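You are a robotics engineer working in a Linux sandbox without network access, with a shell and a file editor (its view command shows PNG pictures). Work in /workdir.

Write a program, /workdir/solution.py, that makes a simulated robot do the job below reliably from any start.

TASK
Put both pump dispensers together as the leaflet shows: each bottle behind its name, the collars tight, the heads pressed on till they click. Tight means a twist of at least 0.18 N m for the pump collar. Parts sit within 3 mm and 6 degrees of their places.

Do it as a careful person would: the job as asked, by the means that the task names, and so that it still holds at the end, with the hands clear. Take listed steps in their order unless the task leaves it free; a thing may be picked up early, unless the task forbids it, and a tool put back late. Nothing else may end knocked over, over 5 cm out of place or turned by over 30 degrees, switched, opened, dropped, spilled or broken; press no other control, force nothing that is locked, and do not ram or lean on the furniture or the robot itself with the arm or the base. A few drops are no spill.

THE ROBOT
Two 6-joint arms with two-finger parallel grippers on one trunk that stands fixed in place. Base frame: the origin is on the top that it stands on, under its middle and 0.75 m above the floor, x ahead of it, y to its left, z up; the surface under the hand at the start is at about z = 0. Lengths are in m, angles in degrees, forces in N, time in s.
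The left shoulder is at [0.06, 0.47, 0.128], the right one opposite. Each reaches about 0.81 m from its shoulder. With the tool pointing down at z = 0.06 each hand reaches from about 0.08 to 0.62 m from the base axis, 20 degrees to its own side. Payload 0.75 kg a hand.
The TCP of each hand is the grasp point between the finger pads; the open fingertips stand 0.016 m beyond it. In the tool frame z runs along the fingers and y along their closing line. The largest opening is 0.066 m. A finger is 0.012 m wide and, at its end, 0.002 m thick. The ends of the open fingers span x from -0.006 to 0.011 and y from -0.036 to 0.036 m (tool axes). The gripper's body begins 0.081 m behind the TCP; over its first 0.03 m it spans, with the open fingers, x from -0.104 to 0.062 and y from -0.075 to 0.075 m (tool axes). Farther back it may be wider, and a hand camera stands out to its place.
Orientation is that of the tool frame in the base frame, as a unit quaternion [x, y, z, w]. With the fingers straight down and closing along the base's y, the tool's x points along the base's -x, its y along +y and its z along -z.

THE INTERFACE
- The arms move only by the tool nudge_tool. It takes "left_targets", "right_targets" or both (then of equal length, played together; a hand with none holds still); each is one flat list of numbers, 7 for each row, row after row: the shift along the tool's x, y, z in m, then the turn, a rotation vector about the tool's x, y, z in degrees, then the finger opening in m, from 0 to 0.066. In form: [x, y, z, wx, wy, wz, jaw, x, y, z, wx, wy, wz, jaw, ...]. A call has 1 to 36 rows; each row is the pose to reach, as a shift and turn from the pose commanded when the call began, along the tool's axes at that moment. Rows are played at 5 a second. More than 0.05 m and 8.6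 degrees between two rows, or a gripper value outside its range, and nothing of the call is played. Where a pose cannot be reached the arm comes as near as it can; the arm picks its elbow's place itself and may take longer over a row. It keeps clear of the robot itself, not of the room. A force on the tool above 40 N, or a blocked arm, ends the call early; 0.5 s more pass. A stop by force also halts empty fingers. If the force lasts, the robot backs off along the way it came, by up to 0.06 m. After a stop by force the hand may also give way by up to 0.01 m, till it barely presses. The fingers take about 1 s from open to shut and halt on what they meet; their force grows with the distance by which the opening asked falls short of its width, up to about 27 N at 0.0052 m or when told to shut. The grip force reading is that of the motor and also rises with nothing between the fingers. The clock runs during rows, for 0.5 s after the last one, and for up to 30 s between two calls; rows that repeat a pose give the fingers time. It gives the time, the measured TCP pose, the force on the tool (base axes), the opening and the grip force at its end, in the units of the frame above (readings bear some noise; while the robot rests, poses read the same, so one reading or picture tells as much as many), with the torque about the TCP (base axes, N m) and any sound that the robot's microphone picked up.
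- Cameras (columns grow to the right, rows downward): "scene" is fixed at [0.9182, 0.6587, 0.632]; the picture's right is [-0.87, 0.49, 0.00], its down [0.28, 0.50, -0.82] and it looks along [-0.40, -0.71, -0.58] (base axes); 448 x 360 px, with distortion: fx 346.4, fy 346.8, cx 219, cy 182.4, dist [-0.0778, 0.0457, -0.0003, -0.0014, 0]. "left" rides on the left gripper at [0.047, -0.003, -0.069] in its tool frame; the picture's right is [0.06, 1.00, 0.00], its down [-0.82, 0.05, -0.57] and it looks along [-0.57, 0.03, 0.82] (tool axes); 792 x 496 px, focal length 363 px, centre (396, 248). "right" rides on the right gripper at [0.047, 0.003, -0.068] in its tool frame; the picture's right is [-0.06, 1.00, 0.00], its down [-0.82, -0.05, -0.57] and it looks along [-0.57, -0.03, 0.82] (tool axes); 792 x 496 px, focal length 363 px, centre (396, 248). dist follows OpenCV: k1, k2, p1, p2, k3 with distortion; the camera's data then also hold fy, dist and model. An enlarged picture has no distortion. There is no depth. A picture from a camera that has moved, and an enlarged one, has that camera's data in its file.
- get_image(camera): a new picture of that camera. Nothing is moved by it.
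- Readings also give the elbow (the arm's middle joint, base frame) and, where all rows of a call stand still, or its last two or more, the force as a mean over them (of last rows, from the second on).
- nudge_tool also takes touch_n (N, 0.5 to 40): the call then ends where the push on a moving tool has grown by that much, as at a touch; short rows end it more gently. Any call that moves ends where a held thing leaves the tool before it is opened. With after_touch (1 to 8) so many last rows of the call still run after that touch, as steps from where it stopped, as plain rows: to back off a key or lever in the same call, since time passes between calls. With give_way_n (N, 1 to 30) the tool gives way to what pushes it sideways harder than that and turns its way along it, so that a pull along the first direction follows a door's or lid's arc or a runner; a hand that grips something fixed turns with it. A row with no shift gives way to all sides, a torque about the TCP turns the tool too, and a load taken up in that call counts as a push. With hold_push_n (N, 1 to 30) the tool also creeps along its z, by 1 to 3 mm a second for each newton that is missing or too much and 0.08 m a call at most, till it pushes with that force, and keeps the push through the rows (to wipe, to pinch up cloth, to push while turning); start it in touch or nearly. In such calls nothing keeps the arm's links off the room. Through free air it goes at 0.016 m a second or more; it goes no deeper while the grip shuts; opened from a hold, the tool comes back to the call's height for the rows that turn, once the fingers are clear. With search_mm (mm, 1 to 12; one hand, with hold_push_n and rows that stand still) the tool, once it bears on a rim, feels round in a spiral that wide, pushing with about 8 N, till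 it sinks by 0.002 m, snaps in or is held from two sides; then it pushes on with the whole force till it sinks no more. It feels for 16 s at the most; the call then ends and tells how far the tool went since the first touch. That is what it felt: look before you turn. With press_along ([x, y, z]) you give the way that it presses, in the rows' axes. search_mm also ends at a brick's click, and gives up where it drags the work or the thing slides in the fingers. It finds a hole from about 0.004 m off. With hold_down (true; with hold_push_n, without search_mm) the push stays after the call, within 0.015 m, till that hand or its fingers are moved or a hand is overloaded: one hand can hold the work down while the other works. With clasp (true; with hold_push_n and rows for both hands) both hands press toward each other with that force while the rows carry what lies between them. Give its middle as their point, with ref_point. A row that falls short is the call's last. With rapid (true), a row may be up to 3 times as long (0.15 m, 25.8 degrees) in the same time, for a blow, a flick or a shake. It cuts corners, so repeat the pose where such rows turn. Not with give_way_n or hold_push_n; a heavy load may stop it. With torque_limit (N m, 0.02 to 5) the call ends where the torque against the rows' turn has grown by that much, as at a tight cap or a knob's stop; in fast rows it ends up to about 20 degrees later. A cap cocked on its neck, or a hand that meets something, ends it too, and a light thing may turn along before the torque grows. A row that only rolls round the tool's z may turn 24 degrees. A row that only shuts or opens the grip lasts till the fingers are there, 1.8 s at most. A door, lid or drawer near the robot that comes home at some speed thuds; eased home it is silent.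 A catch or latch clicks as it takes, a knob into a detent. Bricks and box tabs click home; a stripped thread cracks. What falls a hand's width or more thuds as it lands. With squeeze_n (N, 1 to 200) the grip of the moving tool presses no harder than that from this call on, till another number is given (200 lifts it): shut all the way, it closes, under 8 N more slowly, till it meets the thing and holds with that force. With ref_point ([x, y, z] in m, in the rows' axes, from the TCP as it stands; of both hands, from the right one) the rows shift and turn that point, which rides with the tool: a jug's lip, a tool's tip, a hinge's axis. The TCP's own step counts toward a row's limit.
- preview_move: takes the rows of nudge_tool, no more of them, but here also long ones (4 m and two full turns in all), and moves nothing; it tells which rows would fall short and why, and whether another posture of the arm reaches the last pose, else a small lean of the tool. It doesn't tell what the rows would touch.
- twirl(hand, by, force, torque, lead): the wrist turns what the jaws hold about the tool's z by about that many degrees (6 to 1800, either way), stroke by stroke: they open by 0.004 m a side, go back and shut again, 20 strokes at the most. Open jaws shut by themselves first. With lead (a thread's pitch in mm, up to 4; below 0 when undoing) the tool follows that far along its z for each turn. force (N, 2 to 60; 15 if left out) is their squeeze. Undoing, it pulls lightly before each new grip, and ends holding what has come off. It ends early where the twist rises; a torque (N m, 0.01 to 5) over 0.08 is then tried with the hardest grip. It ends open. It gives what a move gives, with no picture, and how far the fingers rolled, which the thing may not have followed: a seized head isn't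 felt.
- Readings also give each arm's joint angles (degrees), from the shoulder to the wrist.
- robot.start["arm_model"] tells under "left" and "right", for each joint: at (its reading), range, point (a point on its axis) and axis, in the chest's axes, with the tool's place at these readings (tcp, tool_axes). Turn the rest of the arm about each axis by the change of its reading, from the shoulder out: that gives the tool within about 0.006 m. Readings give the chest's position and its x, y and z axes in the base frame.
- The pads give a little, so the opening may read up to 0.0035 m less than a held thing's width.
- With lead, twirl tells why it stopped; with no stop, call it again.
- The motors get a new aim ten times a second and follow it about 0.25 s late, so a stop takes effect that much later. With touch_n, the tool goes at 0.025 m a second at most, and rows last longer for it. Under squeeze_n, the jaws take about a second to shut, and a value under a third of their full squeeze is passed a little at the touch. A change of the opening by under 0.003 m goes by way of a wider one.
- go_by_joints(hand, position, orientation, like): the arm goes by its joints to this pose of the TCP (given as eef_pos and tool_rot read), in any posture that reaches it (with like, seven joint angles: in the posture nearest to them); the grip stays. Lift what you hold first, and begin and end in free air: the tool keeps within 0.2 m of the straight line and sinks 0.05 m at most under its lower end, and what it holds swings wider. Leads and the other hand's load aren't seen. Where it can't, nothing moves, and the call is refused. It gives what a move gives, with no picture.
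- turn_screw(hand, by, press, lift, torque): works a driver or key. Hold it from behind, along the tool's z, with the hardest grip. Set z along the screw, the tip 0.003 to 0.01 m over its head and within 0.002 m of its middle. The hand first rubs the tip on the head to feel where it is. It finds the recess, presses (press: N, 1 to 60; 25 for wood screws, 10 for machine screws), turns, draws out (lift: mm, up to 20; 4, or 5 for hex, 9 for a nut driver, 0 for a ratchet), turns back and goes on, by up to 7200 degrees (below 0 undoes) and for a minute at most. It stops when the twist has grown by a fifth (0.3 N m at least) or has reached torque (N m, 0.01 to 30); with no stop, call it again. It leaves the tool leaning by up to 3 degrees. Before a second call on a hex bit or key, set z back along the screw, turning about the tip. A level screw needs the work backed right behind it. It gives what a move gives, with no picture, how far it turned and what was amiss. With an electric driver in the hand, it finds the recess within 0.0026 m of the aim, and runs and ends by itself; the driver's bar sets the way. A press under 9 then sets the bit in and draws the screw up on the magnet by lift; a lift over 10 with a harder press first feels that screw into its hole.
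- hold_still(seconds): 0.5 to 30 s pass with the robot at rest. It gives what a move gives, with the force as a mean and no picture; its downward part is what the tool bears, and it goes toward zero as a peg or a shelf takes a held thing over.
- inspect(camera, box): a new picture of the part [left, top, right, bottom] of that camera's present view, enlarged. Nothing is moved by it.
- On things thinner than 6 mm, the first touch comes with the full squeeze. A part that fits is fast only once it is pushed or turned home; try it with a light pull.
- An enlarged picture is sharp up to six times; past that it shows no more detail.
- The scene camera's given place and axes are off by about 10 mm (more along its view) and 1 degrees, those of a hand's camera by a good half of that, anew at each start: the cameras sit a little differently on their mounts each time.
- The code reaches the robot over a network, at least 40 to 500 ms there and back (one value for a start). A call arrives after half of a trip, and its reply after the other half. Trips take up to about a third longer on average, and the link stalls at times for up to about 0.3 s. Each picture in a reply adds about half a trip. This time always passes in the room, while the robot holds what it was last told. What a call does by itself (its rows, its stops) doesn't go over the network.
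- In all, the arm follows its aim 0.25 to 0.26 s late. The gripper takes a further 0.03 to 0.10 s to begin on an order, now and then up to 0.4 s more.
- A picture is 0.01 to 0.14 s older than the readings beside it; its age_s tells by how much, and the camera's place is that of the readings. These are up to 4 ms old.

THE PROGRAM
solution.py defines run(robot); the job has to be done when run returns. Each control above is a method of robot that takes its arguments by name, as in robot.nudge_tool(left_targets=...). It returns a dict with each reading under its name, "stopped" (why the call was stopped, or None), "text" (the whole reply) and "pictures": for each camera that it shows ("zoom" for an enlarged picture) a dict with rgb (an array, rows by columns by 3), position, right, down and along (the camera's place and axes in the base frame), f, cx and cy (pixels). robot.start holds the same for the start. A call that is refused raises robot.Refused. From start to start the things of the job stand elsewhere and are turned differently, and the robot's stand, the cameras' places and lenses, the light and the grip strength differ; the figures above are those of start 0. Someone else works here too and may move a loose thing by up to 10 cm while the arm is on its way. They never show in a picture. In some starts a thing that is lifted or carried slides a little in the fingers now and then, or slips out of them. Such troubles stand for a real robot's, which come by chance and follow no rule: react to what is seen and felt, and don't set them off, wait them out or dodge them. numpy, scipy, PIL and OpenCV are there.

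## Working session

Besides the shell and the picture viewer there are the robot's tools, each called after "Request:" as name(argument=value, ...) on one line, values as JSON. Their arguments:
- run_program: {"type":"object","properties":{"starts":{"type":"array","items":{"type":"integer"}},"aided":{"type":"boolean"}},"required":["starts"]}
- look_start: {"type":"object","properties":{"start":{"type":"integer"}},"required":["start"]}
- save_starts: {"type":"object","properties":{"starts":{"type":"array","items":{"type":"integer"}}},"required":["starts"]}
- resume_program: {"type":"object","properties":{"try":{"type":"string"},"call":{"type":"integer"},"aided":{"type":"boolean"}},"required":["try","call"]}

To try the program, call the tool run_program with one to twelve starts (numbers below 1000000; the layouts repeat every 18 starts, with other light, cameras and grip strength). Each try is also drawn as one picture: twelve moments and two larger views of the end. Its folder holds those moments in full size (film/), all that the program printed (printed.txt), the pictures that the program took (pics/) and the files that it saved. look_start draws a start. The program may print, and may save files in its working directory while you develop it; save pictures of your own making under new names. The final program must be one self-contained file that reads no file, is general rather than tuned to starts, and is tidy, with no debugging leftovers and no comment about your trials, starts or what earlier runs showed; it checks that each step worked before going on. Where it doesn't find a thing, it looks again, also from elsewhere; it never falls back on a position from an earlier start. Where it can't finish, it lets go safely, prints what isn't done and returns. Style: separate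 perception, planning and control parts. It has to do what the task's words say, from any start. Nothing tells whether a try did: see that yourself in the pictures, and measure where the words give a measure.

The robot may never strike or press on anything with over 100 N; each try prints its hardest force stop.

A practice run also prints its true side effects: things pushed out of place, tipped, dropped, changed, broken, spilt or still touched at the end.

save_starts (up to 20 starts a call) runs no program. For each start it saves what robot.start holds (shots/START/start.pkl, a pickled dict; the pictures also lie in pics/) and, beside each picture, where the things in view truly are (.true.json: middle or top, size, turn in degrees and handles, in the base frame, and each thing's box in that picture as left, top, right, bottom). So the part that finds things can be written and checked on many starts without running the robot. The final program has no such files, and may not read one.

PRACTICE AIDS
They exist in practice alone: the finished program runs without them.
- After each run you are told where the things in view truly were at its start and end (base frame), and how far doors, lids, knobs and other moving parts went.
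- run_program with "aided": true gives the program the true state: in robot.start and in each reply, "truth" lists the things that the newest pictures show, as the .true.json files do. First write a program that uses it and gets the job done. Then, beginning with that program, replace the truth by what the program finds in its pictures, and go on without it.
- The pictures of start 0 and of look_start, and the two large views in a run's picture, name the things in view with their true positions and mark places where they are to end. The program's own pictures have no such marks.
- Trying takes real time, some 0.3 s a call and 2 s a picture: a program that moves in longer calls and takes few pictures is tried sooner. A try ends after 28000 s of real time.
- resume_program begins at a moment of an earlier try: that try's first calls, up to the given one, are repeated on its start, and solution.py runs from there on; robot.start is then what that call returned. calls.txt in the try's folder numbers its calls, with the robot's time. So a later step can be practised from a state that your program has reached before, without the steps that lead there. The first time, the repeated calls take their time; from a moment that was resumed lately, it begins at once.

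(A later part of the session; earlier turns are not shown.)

```bash
cd /workdir/dev; wc -l src/*.py; cat src/i_skills.py
```

```text
  126 src/a_geometry.py
  219 src/b_solids.py
  178 src/c_things.py
  191 src/d_vision.py
   71 src/e_kinematics.py
  314 src/f_perception.py
  183 src/g_planning.py
  151 src/h_arm.py
  362 src/i_skills.py
  140 src/j_job.py
 1935 total
# --------------------------------------------------------------------------
# Control: what one hand does with its tray and its dispenser
# --------------------------------------------------------------------------

SLOW, GENTLE, FIRM = 4, 14, 200
TIGHT = 0.25

# The spout's weight tends to tip the piston over on its spring. These are ways to rock it away from the spout:
# each step gives the push in N, the lean, the pivot's height over the piston's foot, and the lift.
ROCKINGS = (((0, 0, 0, 2), (0, 3, 38, 2), (3, 3, 38, 0), (1, 1.5, 0, 0)),
            ((2, 5, 0, 0), (1, 3, 0, 0)),
            ((1, 9, 0, 0), (1, 5, 0, 0)),
            ((4, 4, 0, 0), (4, 9, 0, 0), (1, 2, 0, 0)))


class Hand:
    """An arm with its camera, and the steps that it can take."""

    def __init__(self, robot, side, assembly):
        self.side, self.inward, self.assembly = side, -SIDES[side], assembly
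        self.arm = Arm(robot, side)
        self.camera = HandCamera(robot, self.arm)
        self.bench = Bench(self.camera, assembly)
        self.fitted = assembly.fitted[side]
        self.threaded = self.tight = self.straight = False
        self.taken_from = None
        self.rockings = 0

    # ---- getting about

    def over(self, x, outward, z, heading, tilt):
        """A tool pose that is given alike for both hands: y counts outward, the heading inward."""
        return Pose((x, -self.inward * outward, z), tool_axes(self.inward * heading, tilt))

    def travel(self, goal, jaw=None):
        hanging = self.bench.load.grip if self.bench.load else 0
        self.arm.go(*plan_route(self.arm.model, self.arm.pose, goal, self.bench.bulk(), hanging), jaw=jaw, rest=2)

    def look_at(self, point, swerve=0, distance=290):
        self.travel(plan_look(self.arm.model, self.camera.mount, point, swerve * self.inward, distance, self.bench.bulk()),
                    JAW_OPEN)

    def park(self):
        self.travel(self.over(450, 290, 260 if self.bench.load else 200, 25, 12))
        self.arm.take_command()

    def carries(self):
        return self.bench.holds() and self.bench.load not in self.fitted

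    def let_go(self):
        """Frees the fingers; a part that they hold goes back to where it was taken."""
        if self.carries():
            tool = self.taken_from @ self.bench.held.inverse()
            above = tool.raised(self.bench.load.lift)
            self.travel(above)
            self.arm.settle(above, self.bench.held.p, across=1.5, height=3, angle=2, tries=4)
            self.arm.go(tool.raised(1), speed=6)
            self.arm.settle(tool.raised(0.5), self.bench.held.p, across=1, angle=2, tries=4)
        self.release()

    def release(self):
        if self.bench.load:
            self.bench.note_release()
        self.arm.set_jaw(min(self.arm.gap + 17, JAW_OPEN))

    # ---- finding things

    def wake(self):
        self.arm.take_command()
        self.arm.go(Pose((430, self.arm.pose.p[1], 250), tool_axes(0, 0)), self.over(450, 290, 250, 0, -10))

    def learn_mount(self):
        for x, heading in ((450, 60), (430, 90), (480, 30)):
            self.arm.go(self.over(x, 220, 200, heading, -5), jaw=12)
            shots = []
            for jaw in (12, 36, JAW_OPEN):
                self.arm.set_jaw(jaw)
                shots.append((self.camera.picture(), self.arm.gap))
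            if self.camera.find_mount(shots) > 0.55:
                return
        raise Trouble(f"the {self.side} camera does not show its fingers")

    def survey_tray(self):
        """Finds the tray, and learns the arm's errors by looking at it from several places."""
        for x, outward in ((450, 290), (430, 230), (480, 350)):
            self.arm.go(self.over(x, outward, 250, 0, -10), jaw=JAW_OPEN, rest=2)
            if self.bench.see_tray(Pose((x - 10, -self.inward * (outward + 40), TRAY_TOP)), 110, range(-32, 33, 4)):
                break
        else:
            raise Trouble(f"the {self.side} tray is not to be seen")
        for ahead, heading, tilt, distance in ((130, -30, 0, 270), (170, 15, 15, 330), (110, 65, -5, 280)):
            point, axes = self.bench.tray @ (ahead, 50 * self.inward, 20), tool_axes(self.inward * heading, tilt)
            self.arm.go(Pose(point - axes @ (self.camera.mount @ (UP * distance)), axes), rest=2)
            self.bench.see_tray(self.bench.tray, 18, (-2, 0, 2))

    def find_holder(self):
        """The holder's pose, once two looks in a row agree on it; None if they never do."""
        point, last = self.bench.holder.p if self.bench.holder else np.array([520.0, 0, 0]), None
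        for swerve, elsewhere in zip((-20, 0, -30, 15, -10, 0), ((600, 0), (450, 0), (520, 90), (520, -90), (520, 0)) * 2):
            self.look_at(point, swerve, 330)
            pose = self.bench.search_holder()
            if pose and last and np.abs(pose.step_from(last)).max() < 5:
                return pose
            point, last = pose.p if pose else np.array([*elsewhere, 0.0]), pose
        return None

    def size_up_holder(self):
        self.look_at(self.bench.holder.p)
        self.bench.level_by_holder()

    def size_up_part(self, kind, swerve=0):
        """Looks at a part from where all of it shows; tells whether it is where it was last seen."""
        self.look_at(self.bench.loose[kind] @ (UP * kind.height / 2), swerve, 200)
        return self.bench.see_part(kind, 10, 12)

    def find_part(self, kind):
        """Searches from several places, till the part shows at the same spot twice."""
        centre = self.bench.loose[kind].p * (1, 1, 0)
        for swerve, shift in ((0, (0, 0)), (-50, (0, 0)), (40, (0, 0)), (0, (70, 0)), (0, (0, 70)), (0, (0, -70))):
            self.look_at(centre + (*shift, 0), swerve, 280)
            if self.bench.search_part(kind) and self.size_up_part(kind, swerve / 2):
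                return
        raise Trouble(f"the {kind.name} is not to be seen")

    # ---- taking a part

    def reach_for(self, kind):
        """Brings the open fingers round a part; tells whether it was where it was last seen."""
        arm, bench, gap = self.arm, self.bench, min(kind.width + 26, JAW_OPEN)
        if kind is BOTTLE and not self.size_up_part(kind):
            return False
        axes = plan_grip(arm.model, kind, bench.loose[kind], bench.seat(kind), bench.bulk(kind), gap)

        def grip():
            return pinching(bench.loose[kind] @ (UP * kind.grip), axes)

        self.travel(grip().raised(35), gap)
        if not bench.see_part(kind, 12, 12 * (kind is HEAD)):
            return False
        arm.go(grip().raised(25), grip().raised(2), speed=15)
        if not bench.see_part(kind, 3, 0):
            return False
        arm.settle(grip(), across=1.0, height=0.9, angle=1.5)
        return True

    def take(self, kind):
        if not self.reach_for(kind):
            self.find_part(kind)
            if not self.reach_for(kind):
                raise Trouble(f"the {kind.name} does not stay where it was seen")
        self.arm.set_jaw(0, squeeze_n=FIRM if kind in (BOTTLE, COLLAR, HEAD) else GENTLE)
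        self.taken_from, self.arm.heard = self.bench.loose.pop(kind), ""
        self.bench.note_grip(kind, self.taken_from)
        if not self.bench.holds():
            raise Trouble(f"the fingers missed the {kind.name}")
        self.arm.go(self.arm.pose.raised(kind.lift), speed=10, rest=0)

    # ---- putting it in

    def holding_at(self, twist, height):
        """The tool's pose that has the held part at a height over its seat."""
        return self.bench.seat(self.bench.load).turned(twist).raised(height) @ self.bench.held.inverse()

    def line_up(self, kind, twist):
        """Brings the held part to the mouth of its seat; a long one hides that, so the first look is from aside."""
        arm, bench = self.arm, self.bench
        clear = self.assembly.top(self.side) - kind.seat
        aside = np.array([-10, -75 * self.inward, -10]) * (kind.grip > 50)
        self.travel(arm.model.eased(self.holding_at(twist, clear + 22).shifted(aside)))
        bench.see_seat(20)
        arm.go(arm.model.eased(self.holding_at(twist, clear + 12)), self.holding_at(twist, clear + 4), speed=15)
        bench.see_seat(3)
        if kind is COLLAR:
            arm.settle(self.holding_at(twist, clear + 4), bench.held.p, across=1.2, height=3, angle=2)
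            self.lower(twist, clear - 12)
        if clear > kind.entry + 8:
            arm.go(self.holding_at(twist, kind.entry + 4), speed=12)
            bench.see_seat(3)
        arm.settle(self.holding_at(twist, kind.entry + 3), bench.held @ (UP * 50 * (kind is BARREL)))

    def lower(self, twist, height):
        """Lowers the held part to a height over its seat, and stirs it where it catches."""
        arm, kind, foot, goal = self.arm, self.bench.load, self.bench.held.p, self.holding_at(twist, height)
        arm.go(goal, speed=4)
        for radius in (1.5, 3.0):
            left = -arm.miss(goal, foot)[2]
            if left > 3.5:
                circle = [about_z(angle) @ (radius, 0, left - 3) for angle in range(0, 361, 45)]
                arm.go(*[goal.shifted(shift).turned(2 * shift[1]) for shift in circle], goal, speed=4, force=-1.5 * UP)
        if -arm.miss(goal, foot)[2] > 3.5:
            arm.go(self.holding_at(twist, max(height, kind.entry) + 15), speed=6)
            if kind is BOTTLE:
                self.let_go()
            raise Trouble(f"the {kind.name} does not go in")

    def leaning_back(self, twist, height, lean, pivot):
        """As holding_at, with the part leaning away from the spout's side, about a point."""
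        return self.holding_at(twist, height).swung(-lean * self.bench.seat(HEAD).R[:, 1], pivot)

    def fit(self, kind):
        twist = plan_fit(self.arm.model, kind, self.bench.held, self.bench.seat(kind))[0]
        self.line_up(kind, twist)
        for height in sorted({max(kind.entry - 7, kind.release), kind.release}, reverse=True):
            self.lower(twist, height)
        if kind is SPRING:
            self.prop_spring(twist)
        if kind is HEAD:
            self.press_on()
            self.rock(ROCKINGS[0])
        self.withdraw()

    def withdraw(self):
        self.release()
        self.arm.go(self.arm.pose.raised(30), speed=15, rest=2)

    def prop_spring(self, twist):
        """Sets the spring's foot against the bore on the spout's side, so that it cannot lean that way later."""
        seat = self.bench.seat(SPRING)
        goal = self.leaning_back(twist, SPRING.release, 2, seat.p + UP * SPRING.release).shifted(1.3 * seat.R[:, 0])
        self.arm.settle(goal, self.bench.held.p, across=0.5, height=1.5, tries=4)

    def press_on(self):
        """Brings the head, with the piston's tip in it, onto the collar's axis, and presses ever harder till it clicks."""
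        arm, bench = self.arm, self.bench
        bench.see_seat(3)
        height = bench.rise(HEAD, arm.pose @ bench.held) - 0.4
        arm.settle(self.holding_at(0, height), bench.held.p, across=0.5, angle=0.8)
        for push in (7, 11, 15, 19, 24):
            try:
                arm.go(self.holding_at(0, 2), force=-push * UP, rest=3)
            finally:
                if "snap" in arm.heard or "click" in arm.heard:
                    self.fitted.append(HEAD)
            if HEAD in self.fitted:
                return arm.go(self.holding_at(0, 0), force=-UP)
        arm.go(self.holding_at(0, HEAD.entry + 10), speed=6)
        raise Trouble("the head does not click")

    def rock(self, steps):
        arm, bench = self.arm, self.bench
        bench.see_seat(3)
        height = bench.rise(HEAD, arm.pose @ bench.held)
        for push, lean, pivot, lift in steps:
            arm.go(self.leaning_back(0, height + lift, lean, bench.seat(PISTON).p + UP * pivot),
                   speed=3, force=-push * UP, rest=2)
        bench.see_seat(3)
        arm.settle(self.leaning_back(0, height - 0.4, steps[-1][1], bench.seat(PISTON).p), bench.held.p,
                   across=0.5, angle=0.8, tries=6)

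    def hover(self, kind, swerve):
        """Brings the open hand over a fitted part; with no swerve, a hand that is there stays as it is."""
        point = self.bench.seat(kind) @ (UP * (kind.release + kind.grip + 30))
        if swerve or level_length(self.arm.pose @ PINCH - point) > 20:
            self.travel(pinching(point, tool_axes(self.arm.model.heading_to(point) + swerve, 25)), JAW_OPEN)

    def check(self, kind, limit=3.5):
        """Makes sure that a part sits on its seat, and gives its pose; if it does not, it counts as loose again."""
        for swerve in (0, -25, 25):
            self.hover(kind, swerve)
            pose = self.bench.see_fitted(kind)
            if pose and -6 < self.bench.rise(kind, pose) < limit:
                return pose
        self.reject(kind, pose)

    def reject(self, kind, pose=None):
        if not self.threaded:
            self.fitted.remove(kind)
            self.bench.loose[kind] = pose or self.bench.seat(kind)
        raise Trouble(f"the {kind.name} does not sit in its place")

    def tighten(self):
        """Turns the collar stroke by stroke, till it is down and two strokes in a row have met the twist."""
        arm, bench, gap = self.arm, self.bench, COLLAR.width + 15
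        pose, bulk = self.check(COLLAR, COLLAR.release + 4), bench.bulk()
        point = pose @ (UP * COLLAR.grip)
        stroke = plan_stroke(arm.model, point, bulk[level_length(bulk - point) > 35], gap)
        arm.go(arm.model.eased(pinching(point + UP * 20, stroke[len(stroke) // 2])), jaw=gap, rest=0)
        way_back, stops = stroke[:len(stroke) // 2:3], 0
        for _ in range(400 // len(stroke) + 4):
            arm.go(*[pinching(point, axes) for axes in way_back[::-1]], rest=2)
            pose = bench.see_fitted(COLLAR)
            if not pose:
                raise Trouble("the collar does not show between the fingers")
            point, way_back = pose @ (UP * COLLAR.grip), stroke[::3]
            arm.settle(pinching(point, stroke[0]), across=1.2, height=2, angle=2, tries=3)
            arm.set_jaw(0, squeeze_n=20)
            self.threaded = True
            try:
                arm.go(*[pinching(point, axes) for axes in stroke[1:]], force=-2 * UP, torque_limit=TIGHT)
                stops = 0
            except Stopped as stop:
                way_back = [axes for axes in way_back if rotvec_of(axes @ arm.pose.R.T)[2] > -8]
                stops += "torque" in str(stop)
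            arm.set_jaw(gap)
            self.tight = stops >= 2 and bench.rise(COLLAR, pose) < 3
            if self.tight:
                return arm.go(arm.model.eased(arm.pose.raised(35)), speed=15, rest=2)
        raise Trouble("the collar does not get tight")

    def add(self, kind):
        """Takes the leaflet's step for one part, from whatever state that part is in."""
        if kind not in self.fitted:
            if not self.bench.load:
                self.take(kind)
            self.fit(kind)
        if kind is COLLAR and not self.tight:
            self.tighten()
        if kind not in HIDDEN:
            self.check(kind)
        elif "thud" in self.arm.heard:
            self.reject(kind)

    def take_fitted_head(self):
        arm, bench, gap = self.arm, self.bench, HEAD.width + 24
        seat, bulk = bench.seat(HEAD), bench.bulk()
        axes = plan_regrip(arm.model, seat, bulk[level_length(bulk - seat.p) > 46], gap)
        self.travel(pinching(seat @ (UP * HEAD.grip), axes).raised(25), gap)
        pose = bench.see_fitted(HEAD)
        if not pose:
            raise Trouble("the head does not show between the fingers")
        grip = pinching(pose @ (UP * HEAD.grip), axes)
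        arm.go(grip.raised(20), grip.raised(1), speed=15)
        arm.settle(grip, across=1.2, height=1.5, angle=1.5, tries=3)
        arm.set_jaw(0, squeeze_n=FIRM)
        bench.note_grip(HEAD, pose)

    def straighten(self):
        """Looks whether the head stands straight, and rocks it upright if it does not."""
        self.look_at(self.bench.seat(COLLAR) @ (UP * COLLAR.height), distance=190)
        flaw = self.bench.see_head()
        worst = max(level_length(flaw) / 2, level_length(flaw[3:]) / 3, abs(flaw[5]) / 3.5)
        self.straight = worst < 1 + 0.05 * self.rockings
        if not self.straight:
            self.rockings += 1
            self.take_fitted_head()
            self.rock(ROCKINGS[(self.rockings - 1) % len(ROCKINGS)])
            self.withdraw()

    # ---- sliding the holder

    def grip_holder(self, handle):
        arm, bench, clear = self.arm, self.bench, handle.tool.shifted(handle.retreat)
        self.travel(bench.holder @ clear, handle.gap)
        bench.see_holder(self.camera.view(), 20)
        arm.go(bench.holder @ clear, bench.holder @ handle.tool, speed=12)
        arm.settle(bench.holder @ handle.tool, across=2, height=2, angle=2, tries=3)
        for squeeze in (SLOW, FIRM):
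            arm.set_jaw(0, squeeze_n=squeeze)
        if abs(arm.gap + 1 - handle.width) > 4:
            raise Trouble("the fingers missed the holder")

    def slide(self, handle, goal):
        arm, bench = self.arm, self.bench
        hold = bench.holder.standing(0).inverse() @ arm.pose
        arm.drag(goal @ hold)
        bench.holder = (arm.pose @ hold.inverse()).standing(0)
        for jaw in (0, handle.gap):
            arm.set_jaw(jaw)
        arm.go(arm.pose.shifted(bench.holder.R @ handle.retreat), speed=15, rest=2)
        bench.see_holder(self.camera.view(), 30)
```

```bash
cd /workdir/dev; cat src/j_job.py; cat src/c_things.py
```

```text
# --------------------------------------------------------------------------
# The job
# --------------------------------------------------------------------------

TRIES = 6


class Job:
    def __init__(self, robot):
        self.robot, self.assembly = robot, Assembly()
        self.hands = {side: Hand(robot, side, self.assembly) for side in SIDES}
        self.holder = None          # where the holder is
        self.home = None            # where it stood before it was first slid
        self.place = WORK_PLACE     # where it is wanted

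    def free_hands(self):
        return [hand for hand in self.hands.values() if not hand.bench.load]

    def note_holder(self, pose):
        self.holder = pose.standing(0)
        for hand in self.hands.values():
            hand.bench.holder = self.holder

    def find_holder(self):
        for hand in self.free_hands():
            pose = hand.find_holder()
            hand.park()
            if pose:
                return self.note_holder(pose)
        raise Trouble("the holder is not to be seen")

    def bring_holder(self):
        """Slides the holder to where it is wanted, in as many stages as the arms' reach asks for."""
        for attempt in range(TRIES):
            way = self.place.step_from(self.holder)
            if level_length(way) < 15 + attempt and abs(way[5]) < 12 + attempt / 2:
                return
            bulk = np.vstack([hand.bench.bulk(HOLDER) for hand in self.hands.values()])
            side, handle, share = plan_slide({hand.side: hand.arm.model for hand in self.free_hands()},
                                             self.assembly, self.holder, self.place, bulk)
            hand = self.hands[side]
            try:
                hand.grip_holder(handle)
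                self.home = self.home or hand.bench.holder.standing(0)
                hand.slide(handle, self.holder.stepped(way * share))
                self.note_holder(hand.bench.holder)
                hand.park()
            except Trouble:
                hand.release()
                hand.park()
                self.find_holder()
        raise Trouble("the holder does not slide to its place")

    def read_names(self):
        """Gives each hand the pocket whose name plate has the colour of its bottle; else the leaflet's order holds."""
        right, left = (self.hands[side].bench for side in ("right", "left"))
        if right.bottle_tints and left.bottle_tints:
            wanted = unit(np.mean(right.bottle_tints, 0) - np.mean(left.bottle_tints, 0))
            far_side = name_contrast(scene_view(self.robot, self.holder.p, 150), self.holder)
            facing, contrast = max((far_side, right.names, left.names), key=lambda seen: abs(seen[1] @ wanted))
            if abs(contrast @ wanted) > 0.08:
                self.assembly.assign(facing, contrast @ wanted < 0)

    def sort_out(self, hand, trouble, afresh):
        if afresh or not hand.carries():
            hand.let_go()
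        hand.park()
        if isinstance(trouble, HolderMoved):
            self.find_holder()
            self.bring_holder()

    def insist(self, hand, step, *arguments):
        """Takes a step, and after any trouble sorts things out and takes it again."""
        trouble = None
        for attempt in range(TRIES):
            try:
                if trouble:
                    self.sort_out(hand, trouble, afresh=attempt == TRIES // 2)
                step(*arguments)
                return hand.park()
            except Trouble as newest:
                trouble = newest
        raise trouble

    def assemble(self):
        for hand in self.hands.values():
            hand.wake()
        for hand in self.hands.values():
            hand.learn_mount()
            hand.survey_tray()
        self.find_holder()
        self.bring_holder()
        for hand in self.hands.values():
            self.insist(hand, hand.size_up_holder)
        self.read_names()
        for kind, hand in itertools.product(KINDS, self.hands.values()):
            self.insist(hand, hand.add, kind)

    def clear_hands(self):
        for hand in self.hands.values():
            if hand.bench.tray and (hand.bench.load or abs(hand.arm.pose.p[1]) < 250 or hand.arm.pose.p[2] < 170):
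                hand.let_go()
                hand.park()

    def return_holder(self):
        """Slides the holder back to where it stood, stopping a little short so that the heads stay in reach."""
        if self.home:
            way = WORK_PLACE.step_from(self.home)
            self.place = self.home.shifted(unit(way[:3]) * min(level_length(way), 22)).turned(np.clip(way[5], -10, 10))
            self.bring_holder()

    def straighten_heads(self):
        """Goes from head to head, till both are found straight in the same round."""
        hands = [hand for hand in self.hands.values() if HEAD in hand.fitted]
        for hand in hands:
            self.insist(hand, hand.size_up_holder)
        for _ in range(2 * TRIES):
            for hand in hands:
                self.insist(hand, hand.straighten)
            if all(hand.straight for hand in hands):
                return

    def undone(self):
        steps = []
        for side, hand in self.hands.items():
            steps += [f"fitting the {side} {kind.name}" for kind in KINDS if kind not in hand.fitted]
            steps += [f"tightening the {side} collar"] * (not hand.tight)
            steps += [f"setting the {side} head straight"] * (not hand.straight)
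        return steps


def run(robot):
    job = Job(robot)
    for stage in (job.assemble, job.clear_hands, job.return_holder, job.straighten_heads, job.clear_hands):
        try:
            stage()
        except (Trouble, robot.Refused) as trouble:
            print(f"Gave up: {trouble}.")
    if job.undone():
        print(f"Not done: {', '.join(job.undone())}.")
# --------------------------------------------------------------------------
# The things of the kit. Each has its origin in the middle of its foot.
# --------------------------------------------------------------------------

SIDES = {"right": -1, "left": 1}
SIGNS = list(itertools.product((-1, 1), repeat=2))
TRAY_TOP, TRAY_LOW, TRAY_HIGH = 8.0, (-52.2, -51.9), (262.3, 152.1)
POCKET_Y, POCKET_IN, POCKET_LIP, POCKET_OUT, POCKET_FLOOR, POCKET_TOP = 45.8, 25.5, 27.6, 32.7, 12.0, 38.0


def rectangle(x0, x1, y0, y1, z, out=1.0, up=1.0, trim=0.0):
    """The four level edges of a rectangle, as Lines and Rods take them."""
    y0, y1 = sorted((y0, y1))
    return ([((x0 + trim, y, z), (x1 - trim, y, z), (0, way * out, up)) for y, way in ((y0, -1), (y1, 1))]
            + [((x, y0 + trim, z), (x, y1 - trim, z), (way * out, 0, up)) for x, way in ((x0, -1), (x1, 1))])


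def column(radius, low, high, at=(0, 0, 0)):
    """Points on the side of an upright cylinder."""
    angles = np.linspace(0, 2 * np.pi, max(6, int(radius)), endpoint=False)
    return np.array([(radius * np.cos(a), radius * np.sin(a), z)
                     for a in angles for z in np.linspace(low, high, 2 + int((high - low) / 12))]) + at


@dataclass(eq=False)
class Kind:
    name: str
    shape: Shape
    bulk: np.ndarray    # points on its surface, to keep the hand clear of it
    home: tuple         # where its foot is on the tray: ahead of the bottle, inward, up
    width: float        # across the place where it is gripped
    grip: float         # height of that place
    seat: float         # height of its foot over the bottle's foot when it is in place
    entry: float        # height over its seat at which it enters its narrow fit
    release: float      # height over its seat down to which the hand brings it
    period: float = 0   # the turn after which it fits again; 0 if it is round
    lift: float = 20    # how far it has to rise to be clear of its stand

    @property
    def height(self):
        return self.bulk[:, 2].max()


BOTTLE_LABEL = Shape([Print([((25.25, -18, z), (25.25, 18, z), (1, 0, 0)) for z in (43.5, 65.5)]
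                            + [((25.25, y, 43.5), (25.25, y, 65.5), (1, 0, 0)) for y in (-18, 18)])], 1.7)
BOTTLE = Kind(
    "bottle",
    Shape([Lathe([(14.35, 88), (16.5, 88), (16.5, 104, 0.7), (14.35, 104, 0.7)]),
           Rods([((17.9 * a, 17.9 * b, 4), (17.9 * a, 17.9 * b, 72), (a, b, 0)) for a, b in SIGNS], 6.8),
           Rods(rectangle(-22, 22, -22, 22, 76.2, up=0.6, trim=4), 3),
           Block((-25, -18, 0), (25, 18, 76)), Block((-18, -25, 0), (18, 25, 76)), Block((-22, -22, 0), (22, 22, 78))]
          + [Placed(BOTTLE_LABEL, Pose(R=about_z(angle))) for angle in (0, 90, 180, 270)], 1.7),
    np.vstack([column(30, 0, 80), column(16.5, 88, 104)]),
    home=(0, 0, 0), width=33, grip=97, seat=0, entry=26, release=0.5, period=90)
SEAL = Kind(
    "seal",
    Shape([Lathe([(10.85, 0), (11.5, 0), (12.65, 0.45, 0), (12.65, 5.65), (16.1, 5.65, 0.8), (16.1, 10, 0.8),
                  (11.8, 10, 0), (10.85, 8.9, 0)])], 1.5),
    column(16.1, 0, 10), home=(-10, 100, 0), width=32, grip=9.3, seat=98.3, entry=6, release=0.5)
BARREL = Kind(
    "barrel",
    Shape([Lathe([(7.95, 60), (10.5, 60), (10.5, 97.9), (16.1, 97.9, 0.7), (16.1, 107, 0.7), (9.9, 107, 0),
                  (7.95, 104.9, 0)])], 1.5),
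    np.vstack([column(4, 0, 50), column(10.5, 50, 90), column(16.1, 98, 107)]),
    home=(85, 0, 0), width=32, grip=104, seat=10.4, entry=52, release=0.5, lift=85)
BALL = Kind(
    "ball", Shape([Sphere(5.9, (0, 0, 5.9))], 0.8),
    column(5.9, 0, 11.8), home=(60, 100, 13), width=12, grip=5.6, seat=67, entry=50.5, release=51.5)
SPRING = Kind(
    "spring", Shape([Coil(6.62, 0.78, [(0.25, 0.82), (0.547, 0.82), (5.95, 24.26), (6.25, 24.26)])], 1.2),
    column(7.4, 0, 25), home=(135, 100, 0), width=15, grip=19, seat=79.5, entry=38, release=26.5)
PISTON = Kind(
    "piston",
    Shape([Lathe([(0, 0), (7.66, 0, 0), (7.66, 10.36, 0), (5.35, 10.36), (5.35, 35.4, 0), (3.93, 35.4),
                  (3.93, 42.36, 0), (2.5, 44, 0), (0, 44)])], 1.0),
    np.vstack([column(7.7, 0, 10), column(5.4, 20, 44)]),
    home=(155, 0, 0), width=10.7, grip=29, seat=105, entry=12.5, release=1)
COLLAR = Kind(
    "collar", Shape([Lathe([(6.6, 0), (20.3, 0, 0.6), (20.3, 28, 0.6), (6.6, 28, 0)])], 1.5),
    column(20.4, 0, 28), home=(216.8, 100, 0), width=41, grip=19, seat=93, entry=32, release=9)
HEAD = Kind(
    "head",
    Shape([Lathe([(0, 0), (12.17, 0, 0.4), (12.17, 19.8, 0), (10.42, 22, 0), (0, 22)]),
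           Rods([((12, 3.23 * a, 16 + 1.9 * b), (42.9, 3.23 * a, 16 + 1.9 * b), (0, a, b)) for a, b in SIGNS]
                + [((42.9, -3, 16 + 1.9 * b), (42.9, 3, 16 + 1.9 * b), (1, 0, b)) for b in (-1, 1)], 1),
           Block((0, -3.8, 13.5), (43.5, 3.8, 18.5))], 1.2),
    np.vstack([column(12.2, 0, 22)] + [column(4.2, 13, 19, (x, 0, 0)) for x in (20, 30, 40)]),
    home=(213, 0, 0), width=24.4, grip=14, seat=140, entry=9, release=5, period=360)
KINDS = (BOTTLE, SEAL, BARREL, BALL, SPRING, PISTON, COLLAR, HEAD)
HIDDEN = (BALL, SPRING)
GUIDES = {SEAL: BOTTLE, BARREL: SEAL, BALL: BARREL, SPRING: BARREL, PISTON: BARREL, COLLAR: BARREL, HEAD: COLLAR}
STANDS = {BARREL: (11.05, 15.2, 74), BALL: (2, 5.55, 13.9), PISTON: (8.55, 12.3, 8.2)}


def home_on_tray(kind, inward):
    return Pose(np.multiply(kind.home, (1, inward, 1)))


def tray_shape(inward):
    """The bare tray, whose origin is on its top, under the bottle."""
    solids = [Rods(rectangle(TRAY_LOW[0], TRAY_HIGH[0], TRAY_LOW[1] * inward, TRAY_HIGH[1] * inward, -2.85), 2.85)]
    for kind, (bore, radius, height) in STANDS.items():
        solids.append(Lathe([(bore, 0), (radius, 0), (radius, height, 0.4), (bore, height, 0.4)],
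                            home_on_tray(kind, inward).p * (1, 1, 0)))
    return Shape(solids, 3.0)


def stand_bulk(kind, inward):
    _, radius, height = STANDS[kind]
    return column(radius, 0, height, home_on_tray(kind, inward).p * (1, 1, 0))


def holder_shape():
    """The holder, with its pockets along y and its labels toward x."""
    inner, lip, out = POCKET_IN, POCKET_LIP, POCKET_OUT
    solids = [Rods(rectangle(-37.4, 37.4, -84.9, 84.9, 7.9), 5.1), Block((-41, -88.5, 0), (41, 88.5, 7))]
    for y in (-POCKET_Y, POCKET_Y):
        solids.append(Lines(rectangle(-out, out, y - out, y + out, POCKET_TOP)
                            + rectangle(-inner, inner, y - inner, y + inner, POCKET_TOP - 2, -1, 0.3, 1)
                            + rectangle(-lip, lip, y - lip, y + lip, POCKET_TOP, -0.3, 1, 3)
                            + [((a * out, y + b * out, 13), (a * out, y + b * out, 36), (a, b, 0)) for a, b in SIGNS]))
        for way in (-1, 1):
            solids += [Block((way * (inner + 1), y - out, 0), (way * out, y + out, POCKET_TOP - 1)),
                       Block((-out, y + way * (inner + 1), 0), (out, y + way * out, POCKET_TOP - 1))]
    return Shape(solids, 4.0)


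HOLDER = holder_shape()
HOLDER_BULK = np.vstack([grid((32, 8), (32, 8), (0, 1)) + (0, y, POCKET_TOP) for y in (-POCKET_Y, POCKET_Y)]
                        + [grid((40, 20), (90, 15), (0, 1)) + UP * POCKET_FLOOR])
NAME_PLATE = grid((0, 1), (22, 2), (5, 1)) + (POCKET_OUT, 0, 24.5)


class Assembly:
    """The holder with what each hand has put into it so far, in the holder's frame."""

    def __init__(self):
        self.pockets = {side: Pose((0, way * POCKET_Y, POCKET_FLOOR)) for side, way in SIDES.items()}
        self.fitted = {side: [] for side in SIDES}

    def assign(self, facing, crossed):
        """Notes which way the names face, and whether the right hand's name is the second of them."""
        for side, way in SIDES.items():
            self.pockets[side] = Pose(R=about_z(facing)) @ Pose((0, (-way if crossed else way) * POCKET_Y, POCKET_FLOOR))

    def seat(self, side, kind):
        return self.pockets[side].raised(kind.seat)

    def top(self, side):
        """How high a dispenser has grown, over its pocket's floor."""
        return max([POCKET_TOP - POCKET_FLOOR] + [kind.seat + kind.height for kind in self.fitted[side]])

    def parts(self):
        return [(side, kind) for side, kinds in self.fitted.items() for kind in kinds if kind not in HIDDEN]

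    def shape(self, without=None):
        return Shape([HOLDER] + [Placed(kind.shape, self.seat(side, kind))
                                 for side, kind in self.parts() if (side, kind) != without], 3.0)

    def bulk(self):
        return np.vstack([HOLDER_BULK] + [self.seat(side, kind) @ kind.bulk for side, kind in self.parts()])


def finger_edges(gap):
    """The sharp edges of both fingers, in the tool's frame."""
    y = gap / 2 - 0.1
    lines = np.array([((8.51, y + 2.91, 13.87), (15.71, y + 18.75, -22.13), (1, 1, 0)),
                      ((8.11, y, 15.87), (-1.73, y, 15.98), (0, -1, 1)),
                      ((-1.73, y, 15.98), (-23.87, y + 6.24, -44.02), (-1, -1, 0))])
    return Shape([Lines(np.vstack([lines, lines * (1, -1, 1)]))], 1.5)


def finger_corners(gap, way):
    corners = np.array([(8.2, 2, 16), (8.2, 0, 16), (-1.7, 0, 16), (-1.7, 2, 16), (19.2, 26.2, -39), (19.2, 6, -39),
                        (-32.8, 8.8, -69), (-32.8, 40, -69), (10, 47, -60)])
    return (corners + (0, gap / 2, 0)) * (1, way, 1)
```

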